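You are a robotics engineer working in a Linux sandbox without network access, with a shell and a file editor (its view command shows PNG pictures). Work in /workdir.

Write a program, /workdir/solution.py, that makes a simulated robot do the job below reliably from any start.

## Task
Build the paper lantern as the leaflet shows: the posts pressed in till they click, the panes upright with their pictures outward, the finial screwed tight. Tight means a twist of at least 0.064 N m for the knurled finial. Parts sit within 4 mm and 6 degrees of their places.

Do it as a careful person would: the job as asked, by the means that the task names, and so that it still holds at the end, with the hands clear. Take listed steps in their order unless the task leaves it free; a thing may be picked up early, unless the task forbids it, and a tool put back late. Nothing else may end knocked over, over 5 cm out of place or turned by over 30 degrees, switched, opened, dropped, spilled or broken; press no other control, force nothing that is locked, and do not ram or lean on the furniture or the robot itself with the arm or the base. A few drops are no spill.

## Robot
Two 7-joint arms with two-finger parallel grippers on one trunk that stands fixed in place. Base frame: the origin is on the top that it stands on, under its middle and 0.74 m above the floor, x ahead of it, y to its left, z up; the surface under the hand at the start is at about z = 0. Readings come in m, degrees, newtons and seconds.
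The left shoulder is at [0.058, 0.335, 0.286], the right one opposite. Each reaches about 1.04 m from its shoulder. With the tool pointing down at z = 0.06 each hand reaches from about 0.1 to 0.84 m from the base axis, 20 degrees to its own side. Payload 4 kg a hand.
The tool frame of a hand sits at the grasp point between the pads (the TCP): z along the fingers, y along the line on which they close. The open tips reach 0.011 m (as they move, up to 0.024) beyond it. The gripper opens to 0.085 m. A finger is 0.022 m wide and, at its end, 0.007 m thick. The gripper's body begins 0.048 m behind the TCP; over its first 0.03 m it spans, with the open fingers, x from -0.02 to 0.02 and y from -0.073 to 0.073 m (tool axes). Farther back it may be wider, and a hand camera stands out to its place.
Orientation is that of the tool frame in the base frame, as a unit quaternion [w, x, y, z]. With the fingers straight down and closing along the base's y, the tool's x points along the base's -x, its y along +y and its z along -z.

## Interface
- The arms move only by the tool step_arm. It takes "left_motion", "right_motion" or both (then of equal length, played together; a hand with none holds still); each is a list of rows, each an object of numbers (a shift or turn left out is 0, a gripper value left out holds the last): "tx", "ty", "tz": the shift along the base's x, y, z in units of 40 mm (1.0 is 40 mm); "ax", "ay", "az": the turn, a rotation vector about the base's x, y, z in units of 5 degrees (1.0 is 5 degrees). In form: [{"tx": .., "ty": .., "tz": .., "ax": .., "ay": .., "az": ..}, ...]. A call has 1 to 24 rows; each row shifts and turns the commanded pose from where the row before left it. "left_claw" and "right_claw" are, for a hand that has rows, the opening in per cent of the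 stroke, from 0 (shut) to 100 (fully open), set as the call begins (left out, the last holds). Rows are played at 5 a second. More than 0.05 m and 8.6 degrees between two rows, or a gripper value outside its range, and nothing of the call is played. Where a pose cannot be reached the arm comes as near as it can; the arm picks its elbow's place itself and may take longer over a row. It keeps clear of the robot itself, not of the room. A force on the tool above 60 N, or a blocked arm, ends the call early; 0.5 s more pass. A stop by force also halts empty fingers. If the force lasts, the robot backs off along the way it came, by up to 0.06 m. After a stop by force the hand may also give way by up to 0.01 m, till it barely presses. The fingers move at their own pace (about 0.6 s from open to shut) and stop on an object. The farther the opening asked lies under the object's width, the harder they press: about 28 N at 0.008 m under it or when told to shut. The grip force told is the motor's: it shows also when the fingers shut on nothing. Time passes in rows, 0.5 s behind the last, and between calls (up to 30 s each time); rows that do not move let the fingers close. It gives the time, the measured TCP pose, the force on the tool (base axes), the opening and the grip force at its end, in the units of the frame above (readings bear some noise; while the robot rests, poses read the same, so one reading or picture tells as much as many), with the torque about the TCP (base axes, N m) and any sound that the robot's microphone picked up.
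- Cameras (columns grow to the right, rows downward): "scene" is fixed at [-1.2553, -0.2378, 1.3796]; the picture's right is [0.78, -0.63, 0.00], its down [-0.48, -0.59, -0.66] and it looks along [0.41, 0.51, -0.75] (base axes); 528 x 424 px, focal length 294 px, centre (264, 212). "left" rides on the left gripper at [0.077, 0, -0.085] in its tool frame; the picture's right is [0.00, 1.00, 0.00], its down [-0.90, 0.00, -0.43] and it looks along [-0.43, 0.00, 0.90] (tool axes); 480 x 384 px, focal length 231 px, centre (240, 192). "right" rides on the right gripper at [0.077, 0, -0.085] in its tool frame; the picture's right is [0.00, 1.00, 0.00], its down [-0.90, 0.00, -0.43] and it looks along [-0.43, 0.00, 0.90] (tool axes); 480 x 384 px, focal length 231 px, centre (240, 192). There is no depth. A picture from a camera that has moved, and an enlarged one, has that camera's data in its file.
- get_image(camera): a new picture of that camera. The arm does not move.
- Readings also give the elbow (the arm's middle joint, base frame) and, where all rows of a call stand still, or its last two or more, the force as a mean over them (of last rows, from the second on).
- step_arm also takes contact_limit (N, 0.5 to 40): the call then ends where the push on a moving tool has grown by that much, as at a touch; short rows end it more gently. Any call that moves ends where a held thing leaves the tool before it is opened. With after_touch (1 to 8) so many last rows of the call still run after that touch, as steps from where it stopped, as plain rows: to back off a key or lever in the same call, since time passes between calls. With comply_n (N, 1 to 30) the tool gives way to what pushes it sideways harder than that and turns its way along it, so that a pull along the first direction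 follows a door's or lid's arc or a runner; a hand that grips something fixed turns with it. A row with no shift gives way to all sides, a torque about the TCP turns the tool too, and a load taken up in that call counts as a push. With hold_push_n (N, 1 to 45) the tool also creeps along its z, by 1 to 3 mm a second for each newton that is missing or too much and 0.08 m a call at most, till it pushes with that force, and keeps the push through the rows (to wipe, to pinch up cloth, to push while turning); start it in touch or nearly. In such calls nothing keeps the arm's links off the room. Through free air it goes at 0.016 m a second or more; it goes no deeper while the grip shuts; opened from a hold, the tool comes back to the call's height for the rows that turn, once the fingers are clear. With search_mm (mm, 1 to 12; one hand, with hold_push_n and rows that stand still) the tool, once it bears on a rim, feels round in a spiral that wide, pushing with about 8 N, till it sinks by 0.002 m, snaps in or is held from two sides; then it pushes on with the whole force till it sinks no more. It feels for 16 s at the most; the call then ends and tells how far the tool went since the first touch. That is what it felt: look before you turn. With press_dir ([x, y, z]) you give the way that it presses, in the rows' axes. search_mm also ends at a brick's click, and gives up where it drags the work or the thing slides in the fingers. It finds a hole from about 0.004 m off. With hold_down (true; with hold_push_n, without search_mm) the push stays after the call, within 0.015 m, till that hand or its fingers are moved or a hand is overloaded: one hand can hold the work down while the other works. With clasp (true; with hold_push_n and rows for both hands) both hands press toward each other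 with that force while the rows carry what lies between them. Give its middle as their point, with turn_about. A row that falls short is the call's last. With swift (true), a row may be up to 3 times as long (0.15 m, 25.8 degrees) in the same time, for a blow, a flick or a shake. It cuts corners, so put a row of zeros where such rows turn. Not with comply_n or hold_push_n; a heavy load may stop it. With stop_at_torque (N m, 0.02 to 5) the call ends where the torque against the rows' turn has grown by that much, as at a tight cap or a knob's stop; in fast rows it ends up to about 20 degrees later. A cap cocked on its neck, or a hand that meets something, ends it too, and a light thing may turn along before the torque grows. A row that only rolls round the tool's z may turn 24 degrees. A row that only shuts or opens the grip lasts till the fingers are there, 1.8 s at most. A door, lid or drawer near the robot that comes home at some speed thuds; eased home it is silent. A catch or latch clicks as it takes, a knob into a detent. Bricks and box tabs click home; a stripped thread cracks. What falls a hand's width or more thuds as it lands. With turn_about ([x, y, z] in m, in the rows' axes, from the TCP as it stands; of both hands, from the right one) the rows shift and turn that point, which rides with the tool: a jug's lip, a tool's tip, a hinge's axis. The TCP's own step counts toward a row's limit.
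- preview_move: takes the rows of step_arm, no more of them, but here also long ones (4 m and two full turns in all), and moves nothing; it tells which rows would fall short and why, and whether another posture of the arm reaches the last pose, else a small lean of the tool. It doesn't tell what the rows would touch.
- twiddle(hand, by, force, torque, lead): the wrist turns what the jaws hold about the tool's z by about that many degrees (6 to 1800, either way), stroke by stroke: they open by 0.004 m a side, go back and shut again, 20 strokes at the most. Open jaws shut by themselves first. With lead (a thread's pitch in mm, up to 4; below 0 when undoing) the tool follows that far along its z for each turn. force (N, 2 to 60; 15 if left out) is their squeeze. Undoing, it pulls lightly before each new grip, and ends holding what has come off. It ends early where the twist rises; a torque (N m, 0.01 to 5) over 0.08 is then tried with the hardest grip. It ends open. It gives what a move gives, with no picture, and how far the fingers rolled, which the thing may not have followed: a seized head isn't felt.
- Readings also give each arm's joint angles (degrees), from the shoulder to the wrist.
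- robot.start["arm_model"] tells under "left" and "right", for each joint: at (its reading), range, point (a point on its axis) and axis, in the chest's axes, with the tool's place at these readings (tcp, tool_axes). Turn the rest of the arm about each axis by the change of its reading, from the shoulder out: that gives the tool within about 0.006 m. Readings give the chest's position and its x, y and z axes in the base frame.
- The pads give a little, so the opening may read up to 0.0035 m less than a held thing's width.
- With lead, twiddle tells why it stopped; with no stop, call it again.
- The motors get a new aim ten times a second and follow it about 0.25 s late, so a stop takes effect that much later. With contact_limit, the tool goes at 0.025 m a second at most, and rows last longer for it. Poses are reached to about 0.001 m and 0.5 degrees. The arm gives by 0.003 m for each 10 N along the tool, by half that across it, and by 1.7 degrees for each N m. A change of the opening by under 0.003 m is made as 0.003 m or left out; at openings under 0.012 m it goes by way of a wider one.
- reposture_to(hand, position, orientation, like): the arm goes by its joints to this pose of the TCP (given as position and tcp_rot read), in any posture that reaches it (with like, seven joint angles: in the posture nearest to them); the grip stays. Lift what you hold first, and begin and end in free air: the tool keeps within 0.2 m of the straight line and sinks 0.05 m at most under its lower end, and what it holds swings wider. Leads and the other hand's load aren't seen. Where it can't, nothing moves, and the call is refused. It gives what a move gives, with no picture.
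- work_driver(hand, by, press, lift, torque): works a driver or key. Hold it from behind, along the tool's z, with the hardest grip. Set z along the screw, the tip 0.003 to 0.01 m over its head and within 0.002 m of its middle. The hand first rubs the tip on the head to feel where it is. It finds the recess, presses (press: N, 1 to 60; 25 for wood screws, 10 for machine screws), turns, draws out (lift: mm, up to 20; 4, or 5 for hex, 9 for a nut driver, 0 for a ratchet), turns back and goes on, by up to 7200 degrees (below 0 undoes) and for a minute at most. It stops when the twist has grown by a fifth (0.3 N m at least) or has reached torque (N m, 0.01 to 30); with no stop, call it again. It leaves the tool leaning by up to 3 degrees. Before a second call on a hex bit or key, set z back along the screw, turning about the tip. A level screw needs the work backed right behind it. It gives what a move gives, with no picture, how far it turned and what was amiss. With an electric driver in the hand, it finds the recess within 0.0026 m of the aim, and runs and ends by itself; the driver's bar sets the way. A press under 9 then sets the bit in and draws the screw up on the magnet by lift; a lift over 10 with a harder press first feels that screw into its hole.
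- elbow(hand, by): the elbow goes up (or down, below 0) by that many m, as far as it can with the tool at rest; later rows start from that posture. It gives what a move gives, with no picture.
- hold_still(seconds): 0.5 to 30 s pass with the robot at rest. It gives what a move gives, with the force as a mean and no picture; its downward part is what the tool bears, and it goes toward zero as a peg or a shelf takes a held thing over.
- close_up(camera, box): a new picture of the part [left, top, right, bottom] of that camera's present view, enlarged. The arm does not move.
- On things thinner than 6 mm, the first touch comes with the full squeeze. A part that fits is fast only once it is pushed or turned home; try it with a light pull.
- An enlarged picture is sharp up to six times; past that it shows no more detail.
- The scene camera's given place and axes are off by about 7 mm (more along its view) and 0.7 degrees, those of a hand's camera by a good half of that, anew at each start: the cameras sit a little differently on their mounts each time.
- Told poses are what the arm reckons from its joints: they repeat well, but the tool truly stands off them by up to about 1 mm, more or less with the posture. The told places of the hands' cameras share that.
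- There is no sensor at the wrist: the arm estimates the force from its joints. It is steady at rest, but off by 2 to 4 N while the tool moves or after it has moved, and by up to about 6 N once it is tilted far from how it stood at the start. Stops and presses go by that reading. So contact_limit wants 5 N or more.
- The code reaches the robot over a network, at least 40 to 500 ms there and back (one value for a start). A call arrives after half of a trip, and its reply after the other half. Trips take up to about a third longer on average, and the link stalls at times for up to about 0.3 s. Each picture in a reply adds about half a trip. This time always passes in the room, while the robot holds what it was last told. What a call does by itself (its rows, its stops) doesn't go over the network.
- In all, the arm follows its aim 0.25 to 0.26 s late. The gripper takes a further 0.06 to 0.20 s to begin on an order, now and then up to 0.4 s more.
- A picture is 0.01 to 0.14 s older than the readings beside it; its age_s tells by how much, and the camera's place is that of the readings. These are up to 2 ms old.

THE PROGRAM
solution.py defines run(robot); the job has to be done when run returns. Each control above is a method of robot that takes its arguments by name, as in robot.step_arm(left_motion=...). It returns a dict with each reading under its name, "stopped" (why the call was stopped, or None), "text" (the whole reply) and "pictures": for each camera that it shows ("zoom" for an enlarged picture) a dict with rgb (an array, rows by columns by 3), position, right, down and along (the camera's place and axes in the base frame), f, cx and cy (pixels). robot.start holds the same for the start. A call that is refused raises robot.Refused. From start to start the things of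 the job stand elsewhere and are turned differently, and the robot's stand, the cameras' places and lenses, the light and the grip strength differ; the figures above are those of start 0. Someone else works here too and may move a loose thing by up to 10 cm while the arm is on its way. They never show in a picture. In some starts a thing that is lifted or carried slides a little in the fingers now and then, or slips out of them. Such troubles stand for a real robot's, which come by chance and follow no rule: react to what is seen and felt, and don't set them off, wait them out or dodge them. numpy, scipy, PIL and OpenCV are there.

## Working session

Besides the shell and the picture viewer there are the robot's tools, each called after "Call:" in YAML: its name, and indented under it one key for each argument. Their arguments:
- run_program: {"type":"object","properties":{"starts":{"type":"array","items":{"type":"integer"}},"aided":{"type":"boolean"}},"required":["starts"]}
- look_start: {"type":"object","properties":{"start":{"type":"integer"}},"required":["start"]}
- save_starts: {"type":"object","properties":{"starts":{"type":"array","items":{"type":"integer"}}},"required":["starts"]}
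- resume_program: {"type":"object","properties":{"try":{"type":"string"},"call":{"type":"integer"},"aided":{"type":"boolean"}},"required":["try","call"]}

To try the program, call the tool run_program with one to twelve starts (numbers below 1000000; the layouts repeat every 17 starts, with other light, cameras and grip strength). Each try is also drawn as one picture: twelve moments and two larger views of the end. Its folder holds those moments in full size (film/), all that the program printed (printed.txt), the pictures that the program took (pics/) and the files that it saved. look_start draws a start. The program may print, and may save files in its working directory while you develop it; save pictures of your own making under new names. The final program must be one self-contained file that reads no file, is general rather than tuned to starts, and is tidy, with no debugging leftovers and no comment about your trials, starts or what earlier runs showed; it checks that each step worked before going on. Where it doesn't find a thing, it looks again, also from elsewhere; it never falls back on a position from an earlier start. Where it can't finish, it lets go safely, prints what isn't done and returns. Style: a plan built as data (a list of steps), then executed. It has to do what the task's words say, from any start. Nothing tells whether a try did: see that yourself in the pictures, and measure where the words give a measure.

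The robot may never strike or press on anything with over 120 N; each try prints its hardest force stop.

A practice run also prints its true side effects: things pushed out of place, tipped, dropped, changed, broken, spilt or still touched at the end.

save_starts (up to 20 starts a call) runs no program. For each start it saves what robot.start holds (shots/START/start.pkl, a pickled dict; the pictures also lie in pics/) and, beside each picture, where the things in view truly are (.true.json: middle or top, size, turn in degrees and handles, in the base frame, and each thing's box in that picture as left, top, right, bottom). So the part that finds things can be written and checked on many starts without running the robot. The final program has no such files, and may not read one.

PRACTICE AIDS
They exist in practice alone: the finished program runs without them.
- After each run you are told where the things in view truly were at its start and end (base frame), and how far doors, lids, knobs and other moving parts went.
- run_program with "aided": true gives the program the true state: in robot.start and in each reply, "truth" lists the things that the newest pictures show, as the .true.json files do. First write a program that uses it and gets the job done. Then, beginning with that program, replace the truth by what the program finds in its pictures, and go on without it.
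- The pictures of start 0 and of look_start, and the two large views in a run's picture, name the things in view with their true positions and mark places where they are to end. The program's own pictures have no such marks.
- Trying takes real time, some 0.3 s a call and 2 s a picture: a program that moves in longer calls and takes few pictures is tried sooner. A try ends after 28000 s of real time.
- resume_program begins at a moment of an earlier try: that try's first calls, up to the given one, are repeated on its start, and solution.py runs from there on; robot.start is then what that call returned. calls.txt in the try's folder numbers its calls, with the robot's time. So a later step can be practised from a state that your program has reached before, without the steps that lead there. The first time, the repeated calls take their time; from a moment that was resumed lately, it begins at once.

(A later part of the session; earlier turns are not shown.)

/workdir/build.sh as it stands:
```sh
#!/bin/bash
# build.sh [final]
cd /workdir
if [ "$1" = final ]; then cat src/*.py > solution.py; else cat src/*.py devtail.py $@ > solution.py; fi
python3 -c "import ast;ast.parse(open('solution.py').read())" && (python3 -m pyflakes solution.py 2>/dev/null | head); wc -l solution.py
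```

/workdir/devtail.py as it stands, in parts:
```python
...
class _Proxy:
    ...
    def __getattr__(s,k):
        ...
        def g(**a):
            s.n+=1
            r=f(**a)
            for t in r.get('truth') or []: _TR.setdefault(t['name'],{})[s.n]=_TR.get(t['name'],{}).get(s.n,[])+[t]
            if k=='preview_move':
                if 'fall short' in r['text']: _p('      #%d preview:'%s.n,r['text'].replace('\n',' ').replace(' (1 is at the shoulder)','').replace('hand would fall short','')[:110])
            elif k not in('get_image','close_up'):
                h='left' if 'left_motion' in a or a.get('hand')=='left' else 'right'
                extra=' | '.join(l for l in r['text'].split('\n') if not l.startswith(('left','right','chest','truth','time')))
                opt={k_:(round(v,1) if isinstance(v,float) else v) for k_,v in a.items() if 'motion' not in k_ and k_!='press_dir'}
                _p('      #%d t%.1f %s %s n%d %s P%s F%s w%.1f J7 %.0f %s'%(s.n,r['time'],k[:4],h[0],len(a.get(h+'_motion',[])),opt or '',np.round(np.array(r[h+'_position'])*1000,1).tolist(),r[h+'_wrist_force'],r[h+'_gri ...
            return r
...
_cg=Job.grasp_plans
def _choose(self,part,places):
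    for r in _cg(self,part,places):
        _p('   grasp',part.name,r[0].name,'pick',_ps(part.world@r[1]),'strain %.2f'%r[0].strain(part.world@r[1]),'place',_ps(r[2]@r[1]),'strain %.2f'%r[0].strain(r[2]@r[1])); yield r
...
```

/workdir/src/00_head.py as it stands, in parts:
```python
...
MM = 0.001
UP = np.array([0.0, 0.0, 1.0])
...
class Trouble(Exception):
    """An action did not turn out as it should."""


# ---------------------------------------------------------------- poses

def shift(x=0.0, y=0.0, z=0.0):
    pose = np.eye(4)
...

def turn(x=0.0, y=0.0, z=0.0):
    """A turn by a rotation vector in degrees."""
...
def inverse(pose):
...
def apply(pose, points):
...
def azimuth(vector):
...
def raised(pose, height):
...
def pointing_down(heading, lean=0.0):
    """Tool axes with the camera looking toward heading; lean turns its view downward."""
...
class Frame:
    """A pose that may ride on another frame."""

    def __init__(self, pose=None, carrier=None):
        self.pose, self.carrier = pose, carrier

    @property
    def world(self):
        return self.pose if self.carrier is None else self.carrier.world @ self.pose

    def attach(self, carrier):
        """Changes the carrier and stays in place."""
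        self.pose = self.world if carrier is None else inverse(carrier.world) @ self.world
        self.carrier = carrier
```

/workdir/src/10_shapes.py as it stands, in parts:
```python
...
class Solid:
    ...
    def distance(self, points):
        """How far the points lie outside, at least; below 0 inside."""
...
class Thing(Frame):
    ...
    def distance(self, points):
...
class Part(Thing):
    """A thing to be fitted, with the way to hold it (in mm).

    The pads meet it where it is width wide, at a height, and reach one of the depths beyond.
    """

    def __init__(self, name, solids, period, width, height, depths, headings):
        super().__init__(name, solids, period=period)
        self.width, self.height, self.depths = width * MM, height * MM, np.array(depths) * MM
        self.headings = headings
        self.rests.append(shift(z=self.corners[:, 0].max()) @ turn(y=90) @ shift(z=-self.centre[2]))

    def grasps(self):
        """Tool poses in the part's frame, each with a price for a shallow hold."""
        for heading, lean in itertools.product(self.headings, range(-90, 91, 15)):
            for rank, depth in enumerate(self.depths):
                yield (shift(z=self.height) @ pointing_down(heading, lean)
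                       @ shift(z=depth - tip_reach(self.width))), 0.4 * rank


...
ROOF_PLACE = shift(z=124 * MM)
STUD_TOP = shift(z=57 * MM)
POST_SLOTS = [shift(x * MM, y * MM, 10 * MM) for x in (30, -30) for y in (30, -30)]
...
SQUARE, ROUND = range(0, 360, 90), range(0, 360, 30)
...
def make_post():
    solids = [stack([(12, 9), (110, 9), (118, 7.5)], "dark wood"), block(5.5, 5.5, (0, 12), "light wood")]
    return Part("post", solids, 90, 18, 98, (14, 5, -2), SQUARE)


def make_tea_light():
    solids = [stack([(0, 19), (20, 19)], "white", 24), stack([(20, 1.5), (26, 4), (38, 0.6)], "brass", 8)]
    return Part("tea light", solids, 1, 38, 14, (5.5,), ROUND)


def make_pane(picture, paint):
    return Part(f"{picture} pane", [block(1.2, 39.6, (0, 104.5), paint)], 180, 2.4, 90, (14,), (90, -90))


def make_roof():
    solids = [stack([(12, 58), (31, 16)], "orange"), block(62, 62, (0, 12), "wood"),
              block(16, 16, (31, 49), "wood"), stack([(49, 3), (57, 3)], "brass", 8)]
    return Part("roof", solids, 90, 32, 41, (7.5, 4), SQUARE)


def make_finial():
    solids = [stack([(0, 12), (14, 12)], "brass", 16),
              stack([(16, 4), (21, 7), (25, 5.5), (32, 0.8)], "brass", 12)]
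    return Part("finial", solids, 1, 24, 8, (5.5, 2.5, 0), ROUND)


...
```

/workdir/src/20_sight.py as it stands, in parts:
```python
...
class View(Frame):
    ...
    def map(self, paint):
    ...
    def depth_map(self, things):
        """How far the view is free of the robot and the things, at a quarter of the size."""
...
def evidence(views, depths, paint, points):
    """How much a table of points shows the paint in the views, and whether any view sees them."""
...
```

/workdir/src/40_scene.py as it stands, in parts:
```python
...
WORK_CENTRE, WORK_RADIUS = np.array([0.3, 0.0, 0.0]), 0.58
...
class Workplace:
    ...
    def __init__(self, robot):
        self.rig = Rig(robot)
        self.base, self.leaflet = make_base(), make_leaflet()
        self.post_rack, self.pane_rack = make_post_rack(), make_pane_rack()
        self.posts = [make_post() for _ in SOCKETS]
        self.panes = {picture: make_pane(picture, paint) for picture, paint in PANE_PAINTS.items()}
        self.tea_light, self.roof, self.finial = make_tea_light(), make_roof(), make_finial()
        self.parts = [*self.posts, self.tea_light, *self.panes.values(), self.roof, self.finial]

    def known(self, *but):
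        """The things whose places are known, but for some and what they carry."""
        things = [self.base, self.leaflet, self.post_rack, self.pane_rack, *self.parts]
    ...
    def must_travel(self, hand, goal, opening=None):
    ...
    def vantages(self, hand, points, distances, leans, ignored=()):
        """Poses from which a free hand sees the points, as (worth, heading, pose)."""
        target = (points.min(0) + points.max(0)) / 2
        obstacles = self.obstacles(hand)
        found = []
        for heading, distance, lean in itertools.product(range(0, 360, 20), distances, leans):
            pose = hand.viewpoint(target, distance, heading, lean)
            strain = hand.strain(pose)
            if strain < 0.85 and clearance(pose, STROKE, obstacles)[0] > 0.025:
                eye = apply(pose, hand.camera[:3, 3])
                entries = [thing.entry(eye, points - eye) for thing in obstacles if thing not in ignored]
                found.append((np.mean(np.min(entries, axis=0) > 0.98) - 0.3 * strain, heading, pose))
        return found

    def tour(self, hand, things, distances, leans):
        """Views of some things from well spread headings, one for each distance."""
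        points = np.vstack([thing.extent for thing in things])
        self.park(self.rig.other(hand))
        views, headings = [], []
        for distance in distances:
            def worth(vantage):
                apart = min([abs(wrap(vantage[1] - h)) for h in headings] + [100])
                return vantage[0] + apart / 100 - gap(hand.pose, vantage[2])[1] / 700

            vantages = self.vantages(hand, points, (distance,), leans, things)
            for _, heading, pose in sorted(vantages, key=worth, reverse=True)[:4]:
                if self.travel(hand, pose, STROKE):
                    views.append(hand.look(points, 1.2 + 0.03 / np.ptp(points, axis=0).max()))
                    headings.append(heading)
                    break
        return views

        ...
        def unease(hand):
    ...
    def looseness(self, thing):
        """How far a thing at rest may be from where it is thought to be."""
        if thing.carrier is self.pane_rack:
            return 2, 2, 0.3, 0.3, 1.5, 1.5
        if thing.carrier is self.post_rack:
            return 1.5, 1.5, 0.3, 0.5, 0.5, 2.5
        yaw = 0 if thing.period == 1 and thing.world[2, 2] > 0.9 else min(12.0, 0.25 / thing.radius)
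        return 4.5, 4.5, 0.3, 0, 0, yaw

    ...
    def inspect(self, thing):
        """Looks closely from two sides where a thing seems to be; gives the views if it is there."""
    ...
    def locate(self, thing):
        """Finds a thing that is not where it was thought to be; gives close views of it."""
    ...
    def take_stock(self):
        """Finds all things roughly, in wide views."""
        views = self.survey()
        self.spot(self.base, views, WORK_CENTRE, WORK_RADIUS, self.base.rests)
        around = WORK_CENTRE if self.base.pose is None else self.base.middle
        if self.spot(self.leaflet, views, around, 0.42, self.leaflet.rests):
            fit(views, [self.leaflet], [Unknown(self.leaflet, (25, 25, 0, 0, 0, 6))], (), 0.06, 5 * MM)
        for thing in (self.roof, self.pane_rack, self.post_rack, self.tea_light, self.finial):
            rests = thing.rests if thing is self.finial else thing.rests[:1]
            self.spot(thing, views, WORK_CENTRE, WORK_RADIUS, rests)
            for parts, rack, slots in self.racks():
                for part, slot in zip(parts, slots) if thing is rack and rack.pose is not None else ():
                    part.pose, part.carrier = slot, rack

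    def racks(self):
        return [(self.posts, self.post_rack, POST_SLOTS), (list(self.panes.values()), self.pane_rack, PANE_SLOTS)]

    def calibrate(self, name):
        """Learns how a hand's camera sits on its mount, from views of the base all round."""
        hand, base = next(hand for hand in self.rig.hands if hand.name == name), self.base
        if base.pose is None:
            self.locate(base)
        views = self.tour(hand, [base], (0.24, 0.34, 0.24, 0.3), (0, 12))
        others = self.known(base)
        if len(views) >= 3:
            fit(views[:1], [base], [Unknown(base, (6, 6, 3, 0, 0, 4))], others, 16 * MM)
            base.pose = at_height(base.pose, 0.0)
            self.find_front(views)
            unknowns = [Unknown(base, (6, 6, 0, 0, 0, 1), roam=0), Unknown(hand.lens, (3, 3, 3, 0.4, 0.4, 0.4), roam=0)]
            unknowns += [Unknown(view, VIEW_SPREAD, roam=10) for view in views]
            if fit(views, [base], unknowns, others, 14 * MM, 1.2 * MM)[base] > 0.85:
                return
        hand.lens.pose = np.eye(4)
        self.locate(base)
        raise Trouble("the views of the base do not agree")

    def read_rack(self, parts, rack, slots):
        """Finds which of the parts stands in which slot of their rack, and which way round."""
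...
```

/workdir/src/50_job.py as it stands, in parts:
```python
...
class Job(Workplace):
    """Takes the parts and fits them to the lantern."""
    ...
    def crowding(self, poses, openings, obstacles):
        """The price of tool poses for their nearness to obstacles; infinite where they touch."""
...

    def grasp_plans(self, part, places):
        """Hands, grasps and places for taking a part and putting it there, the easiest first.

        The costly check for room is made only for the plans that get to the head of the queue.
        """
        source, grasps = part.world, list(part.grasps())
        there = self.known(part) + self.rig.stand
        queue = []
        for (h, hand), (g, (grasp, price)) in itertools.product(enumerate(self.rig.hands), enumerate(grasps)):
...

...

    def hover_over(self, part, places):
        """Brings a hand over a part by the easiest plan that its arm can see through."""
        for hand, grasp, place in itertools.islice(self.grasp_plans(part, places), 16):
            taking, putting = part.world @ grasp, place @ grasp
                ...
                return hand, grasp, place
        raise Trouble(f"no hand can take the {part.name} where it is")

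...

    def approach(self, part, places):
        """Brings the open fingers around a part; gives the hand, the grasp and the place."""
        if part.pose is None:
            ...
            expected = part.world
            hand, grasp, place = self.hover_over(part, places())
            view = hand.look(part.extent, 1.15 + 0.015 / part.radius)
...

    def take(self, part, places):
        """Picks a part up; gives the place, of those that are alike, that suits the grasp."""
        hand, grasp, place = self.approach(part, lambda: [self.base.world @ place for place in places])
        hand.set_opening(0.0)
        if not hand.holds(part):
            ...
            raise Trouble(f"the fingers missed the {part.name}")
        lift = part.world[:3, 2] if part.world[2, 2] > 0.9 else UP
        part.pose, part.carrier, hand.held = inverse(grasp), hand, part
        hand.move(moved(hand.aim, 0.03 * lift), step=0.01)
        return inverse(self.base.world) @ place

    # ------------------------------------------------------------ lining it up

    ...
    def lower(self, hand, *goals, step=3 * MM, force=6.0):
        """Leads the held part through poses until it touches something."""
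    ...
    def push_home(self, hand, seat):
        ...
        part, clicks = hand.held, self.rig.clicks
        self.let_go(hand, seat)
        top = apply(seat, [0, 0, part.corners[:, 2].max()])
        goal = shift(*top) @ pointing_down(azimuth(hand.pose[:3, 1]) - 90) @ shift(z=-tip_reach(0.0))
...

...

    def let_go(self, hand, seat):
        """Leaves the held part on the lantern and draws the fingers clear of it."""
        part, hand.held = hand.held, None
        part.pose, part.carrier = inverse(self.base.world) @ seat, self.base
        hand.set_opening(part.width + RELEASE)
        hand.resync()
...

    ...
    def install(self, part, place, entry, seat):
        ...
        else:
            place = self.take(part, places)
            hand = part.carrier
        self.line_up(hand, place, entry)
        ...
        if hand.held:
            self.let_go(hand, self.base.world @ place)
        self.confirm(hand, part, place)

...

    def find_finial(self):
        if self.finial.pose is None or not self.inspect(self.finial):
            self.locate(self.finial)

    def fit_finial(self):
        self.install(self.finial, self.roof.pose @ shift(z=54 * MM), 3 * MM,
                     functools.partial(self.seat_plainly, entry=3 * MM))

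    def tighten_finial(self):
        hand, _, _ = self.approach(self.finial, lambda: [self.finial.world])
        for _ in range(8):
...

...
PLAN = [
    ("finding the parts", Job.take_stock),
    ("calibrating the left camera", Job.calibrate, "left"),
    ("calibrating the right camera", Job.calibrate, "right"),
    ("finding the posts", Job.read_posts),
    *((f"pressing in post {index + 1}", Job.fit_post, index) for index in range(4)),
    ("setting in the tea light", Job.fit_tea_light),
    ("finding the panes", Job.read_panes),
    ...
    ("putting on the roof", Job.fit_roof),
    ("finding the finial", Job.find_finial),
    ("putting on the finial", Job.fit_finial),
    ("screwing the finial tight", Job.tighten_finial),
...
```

View /workdir/my/a.png

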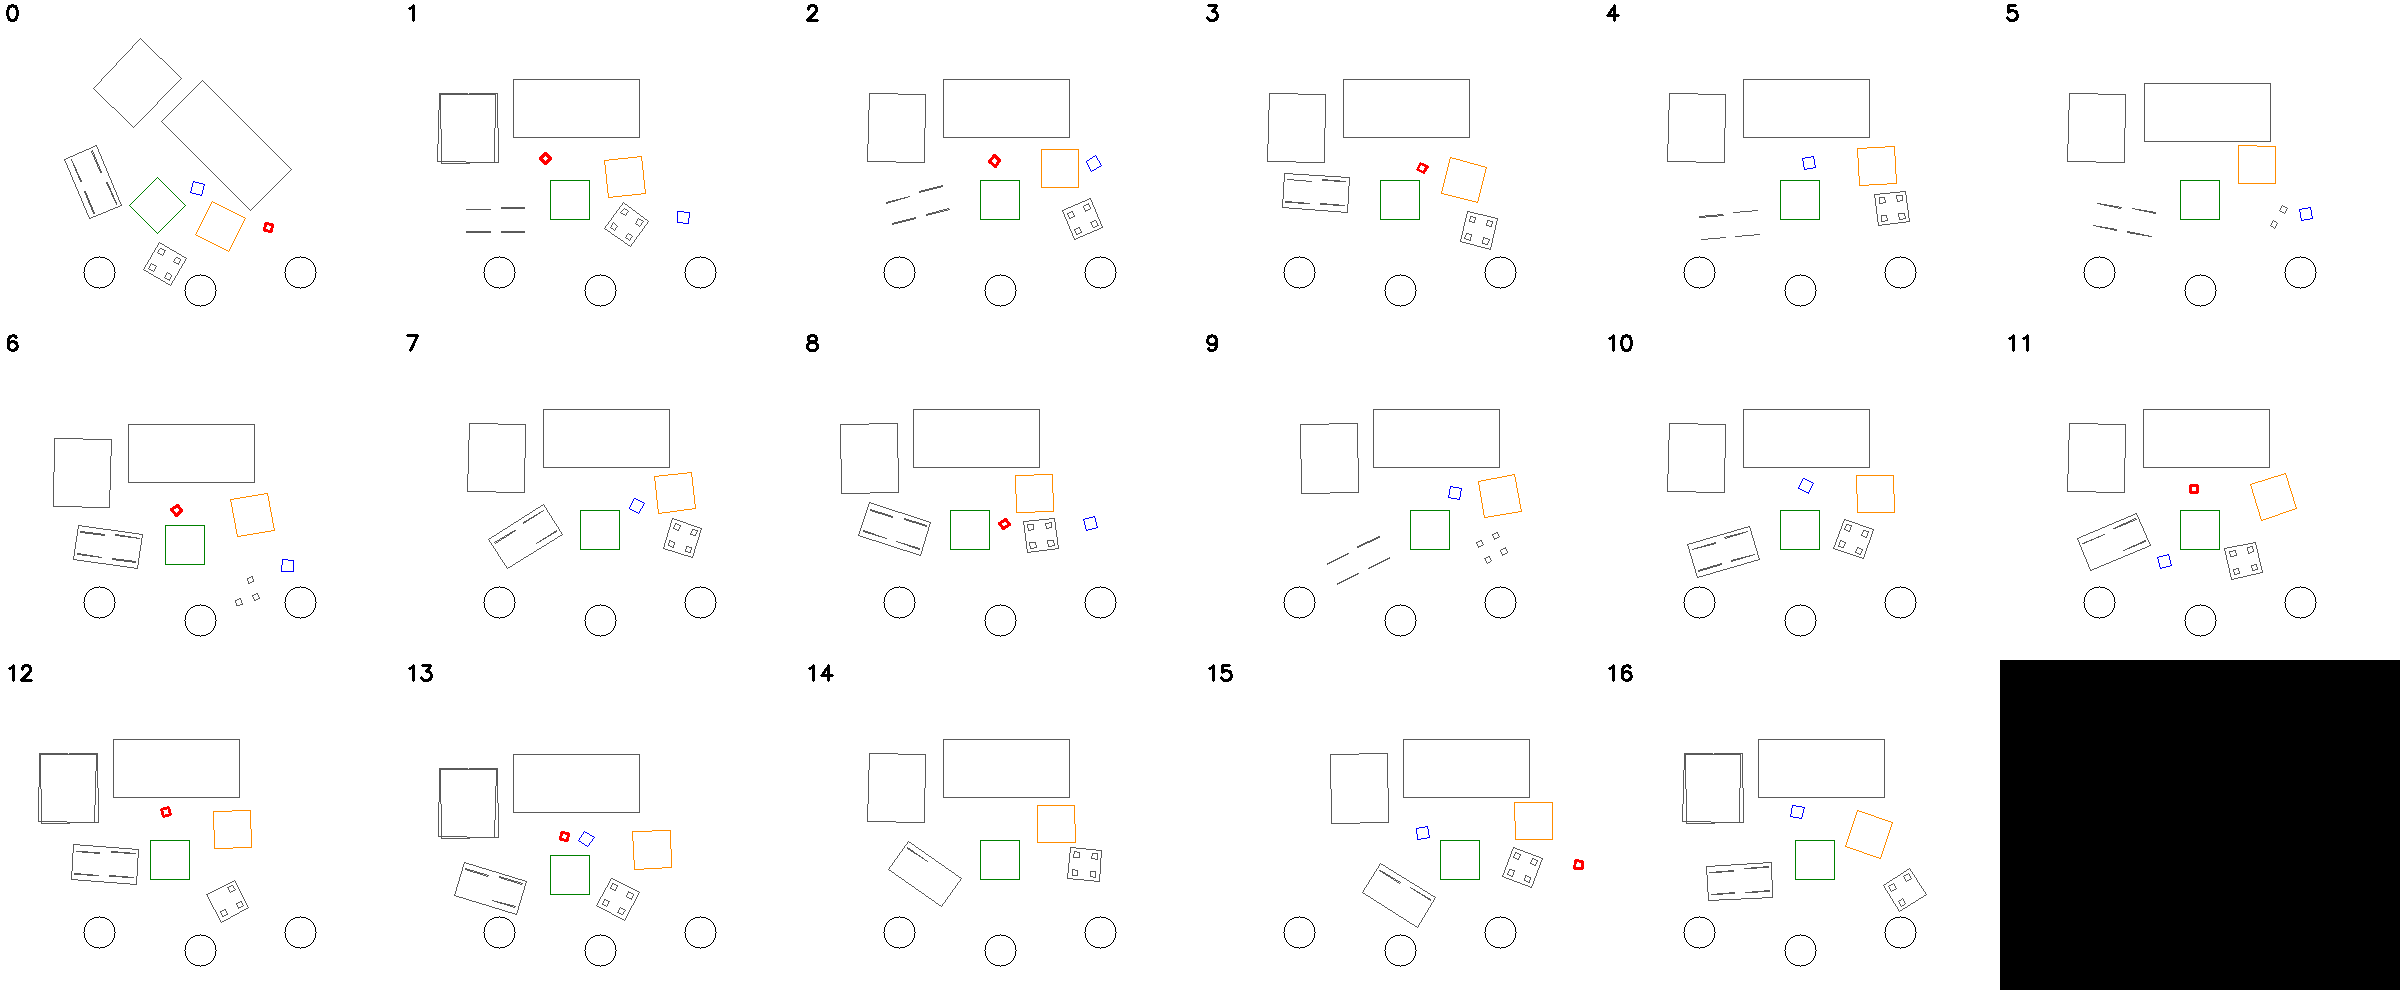

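```bash
cd /workdir; python3 - <<'E'
import re
def sub(f,a,b,n=1):
    s=open(f).read(); assert s.count(a)>=1,(f,a); 
    if n==1: assert s.count(a)==1,(f,a,s.count(a))
    open(f,'w').write(s.replace(a,b))
f='src/10_shapes.py'
sub(f,'''    The pads meet it where it is width wide, at a height, and reach one of the depths beyond.
    """

    def __init__(self, name, solids, period, width, height, depths, headings):
        super().__init__(name, solids, period=period)
        self.width, self.height, self.depths = width * MM, height * MM, np.array(depths) * MM
        self.headings = headings
''','''    The pads meet it where it is width wide. Each hold is a height on its axis that the fingers
    point at and the depth by which their tips reach beyond; the first is the firmest.
    """

    def __init__(self, name, solids, period, width, holds, headings):
        super().__init__(name, solids, period=period)
        self.width, self.holds, self.headings = width * MM, np.array(holds) * MM, headings
''')
sub(f,'''    def grasps(self):
        """Tool poses in the part's frame, each with a price for a shallow hold."""
        for heading, lean in itertools.product(self.headings, range(-90, 91, 15)):
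            for rank, depth in enumerate(self.depths):
                yield (shift(z=self.height) @ pointing_down(heading, lean)
''','''    def grasps(self, most_lean):
        """Tool poses in the part's frame, each with a price for a shallow hold."""
        for heading, lean in itertools.product(self.headings, range(-most_lean, most_lean + 1, 15)):
            for rank, (height, depth) in enumerate(self.holds):
                yield (shift(z=height) @ pointing_down(heading, lean)
''')
sub(f,'18, 98, (14, 5, -2), SQUARE','18, [(98, 14), (98, 5), (98, -2)], SQUARE')
sub(f,'38, 14, (5.5,), ROUND','38, [(14, 5.5)], ROUND')
sub(f,'2.4, 90, (14,), (90, -90)','2.4, [(90, 14)], (90, -90)')
sub(f,'32, 41, (7.5, 4), SQUARE','32, [(41, 7.5), (41, 4)], SQUARE')
sub(f,'24, 8, (5.5, 2.5, 0), ROUND','24, [(8, 5.5), (13, 3.5), (9, 1.5)], ROUND')
sub(f,'STUD_TOP = shift(z=57 * MM)','FINIAL_LOOSE, FINIAL_HOME = shift(z=54 * MM), shift(z=49 * MM)')
sub(f,'''    @property
    def middle(self):
        return apply(self.world, self.centre)
''','''    @property
    def middle(self):
        return apply(self.world, self.centre)

    @property
    def upright(self):
        return self.world[2, 2] > 0.9
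''')
f='src/40_scene.py'
sub(f,'''self.roof, self.finial]

''','''self.roof, self.finial]
        self.bare_table = np.zeros((0, 3))

''')
sub(f,'''            vantages = self.vantages(hand, points, (distance,), leans, things)
''','''            vantages = self.vantages(hand, points, distance * np.array([1, 1.35, 1.8]), leans, things)
''')
sub(f,'''                found.append((np.mean(np.min(entries, axis=0) > 0.98) - 0.3 * strain, heading, pose))
''','''                seen = np.mean(np.min(entries, axis=0) > 0.98)
                found.append((seen - 0.3 * strain - 0.6 * distance / distances[0], heading, pose))
''')
sub(f,'''        yaw = 0 if thing.period == 1 and thing.world[2, 2] > 0.9 else''','''        yaw = 0 if thing.period == 1 and thing.upright else''')
sub(f,'''                    part.pose, part.carrier = slot, rack

''','''                    part.pose, part.carrier = slot, rack
        self.chart_table(views)

    def chart_table(self, views):
        """Notes the points around which the views show nothing but table."""
        ticks = np.arange(-WORK_RADIUS, WORK_RADIUS, 0.01)
        grid = np.dstack(np.meshgrid(ticks, ticks, [0.0])) + WORK_CENTRE
        table, _ = evidence(views, [view.depth_map(self.known()) for view in views], "table", grid)
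        self.bare_table = grid[cv2.distanceTransform(np.uint8(table > 0.5), cv2.DIST_L2, 3) > 5]

    def free_spots(self, part, count=4):
        """Points on the bare table, well away from all things, that an arm reaches easily."""
        points = self.bare_table
        spare = np.min([thing.distance(points + 0.012 * UP) - 0.04 * (thing is self.base)
                        for thing in self.known(part) + self.rig.stand], axis=0)
        reach = np.min([np.abs(np.linalg.norm((points - hand.shoulder)[:, :2], axis=1) - 0.37)
                        for hand in self.rig.hands], axis=0)
        price = (reach / 0.15) ** 2 - np.minimum(spare, 0.11) / 0.03
        spots = []
        for point in points[np.argsort(price)][np.sort(price) < 0]:
            if len(spots) < count and all(np.linalg.norm(point - spot) > 0.09 for spot in spots):
                spots.append(point)
        return spots

''')
f='src/50_job.py'
sub(f,'def grasp_plans(self, part, places):','def grasp_plans(self, part, places, most_lean):')
sub(f,'list(part.grasps())','list(part.grasps(most_lean))')
sub(f,'''    def hover_over(self, part, places):''','''    def hover_over(self, part, places, most_lean):''')
sub(f,'self.grasp_plans(part, places), 16','self.grasp_plans(part, places, most_lean), 16')
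sub(f,'def approach(self, part, places):','def approach(self, part, places, most_lean=90):')
sub(f,'self.hover_over(part, places())','self.hover_over(part, places(), most_lean)')
sub(f,'''        hand, grasp, place = self.approach(part, lambda: [self.base.world @ place for place in places])
''','''        hand, grasp, place = self.approach(part, places)
''')
sub(f,'if part.world[2, 2] > 0.9 else UP','if part.upright else UP')
sub(f,'''        return inverse(self.base.world) @ place

''','''        return place

    def table_places(self, part, upright):
        """Poses for a part on the free table: standing, or lying with its top toward an arm."""
        spots = self.free_spots(part)
        if upright:
            return [shift(*spot) @ turn(z=angle) for spot in spots for angle in ROUND]
        return [shift(*spot) @ turn(z=azimuth(hand.shoulder - spot)) @ part.rests[1]
                for spot in spots for hand in self.rig.hands
                if 0.25 < np.linalg.norm((hand.shoulder - spot)[:2]) < 0.55]

    def set_down(self, hand, place):
        self.must_travel(hand, raised(place, 0.04) @ inverse(hand.held.pose))
        self.lower(hand, raised(place, -3 * MM))
        self.let_go(hand, place, None)

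    def stand_up(self, part):
        """Stands a lying part on a free spot; from a cramped place it is first laid there."""
        for _ in range(5):
            if part.pose is None or not self.inspect(part):
                self.locate(part)
            if part.upright:
                return
            try:
                place = self.take(part, lambda: self.table_places(part, True))
            except NoGrasp:
                place = self.take(part, lambda: self.table_places(part, False))
            self.set_down(part.carrier, place)
        raise Trouble(f"the {part.name} does not stay standing")

''')
sub(f,'raise Trouble(f"no hand can take','raise NoGrasp(f"no hand can take')
sub('src/00_head.py','''    """An action did not turn out as it should."""
''','''    """An action did not turn out as it should."""


class NoGrasp(Trouble):
    """No hand can take a part from where it is to where it should go."""
''')
sub(f,'''    def let_go(self, hand, seat):
        """Leaves the held part on the lantern and draws the fingers clear of it."""
        part, hand.held = hand.held, None
        part.pose, part.carrier = inverse(self.base.world) @ seat, self.base
''','''    def let_go(self, hand, seat, carrier):
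        """Leaves the held part on the lantern or the table and draws the fingers clear of it."""
        part, hand.held = hand.held, None
        part.pose, part.carrier = seat, None
        part.attach(carrier)
''')
sub(f,'self.let_go(hand, seat)\n','self.let_go(hand, seat, self.base)\n')
sub(f,'self.let_go(hand, self.base.world @ place)','self.let_go(hand, self.base.world @ place, self.base)')
sub(f,'''            place = self.take(part, places)
''','''            place = self.take(part, lambda: [self.base.world @ place for place in places])
            place = inverse(self.base.world) @ place
''')
sub(f,'''    def find_finial(self):
        if self.finial.pose is None or not self.inspect(self.finial):
            self.locate(self.finial)
''','''    def stand_finial_up(self):
        if isinstance(self.finial.carrier, Hand):
            self.put_away(self.finial.carrier)
        self.stand_up(self.finial)
''')
sub(f,'''    def stand_up(self, part):''','''    def put_away(self, hand):
        """Sets the held part down on a free spot of the table."""
        part = hand.held
        places = self.table_places(part, True) + self.table_places(part, False)
        others = self.known(part) + self.rig.stand

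        def price(place):
            tool = place @ inverse(part.pose)
            return self.unease(hand, tool) + self.crowding([raised(tool, 3 * MM)], [hand.opening], others)

        if min(map(price, places), default=math.inf) == math.inf:
            raise Trouble(f"there is no free spot for the {part.name}")
        self.set_down(hand, min(places, key=price))

    def stand_up(self, part):''')
sub(f,'self.roof.pose @ shift(z=54 * MM)','self.roof.pose @ FINIAL_LOOSE')
sub(f,'lambda: [self.finial.world])','lambda: [self.finial.world], 0)')
sub(f,'''    ("finding the finial", Job.find_finial),
''','')
sub(f,'''    ("finding the posts", Job.read_posts),
''','''    ("finding the posts", Job.read_posts),
    ("standing the finial up", Job.stand_finial_up),
''')
sub('devtail.py','def _choose(self,part,places):\n    for r in _cg(self,part,places):','def _choose(self,part,places,*a):\n    for r in _cg(self,part,places,*a):')
sub('devtail.py','extra[:260]','extra[:420]')
E
cat > ed.py <<'E'
def sub(f,a,b,n=1):
    s=open(f).read(); assert s.count(a)>=1,(f,a)
    if n==1: assert s.count(a)==1,(f,a,s.count(a))
    open(f,'w').write(s.replace(a,b))
H,S,V,A,W,J=['src/%s.py'%n for n in('00_head','10_shapes','20_sight','30_hand','40_scene','50_job')]
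E
cat > my/x_fin.py <<'E'
PLAN[:]=[s for s in PLAN if s[0] in('finding the parts','calibrating the left camera','calibrating the right camera','standing the finial up')]
E
./build.sh my/x_fin.py
```

```text
1771 solution.py
```

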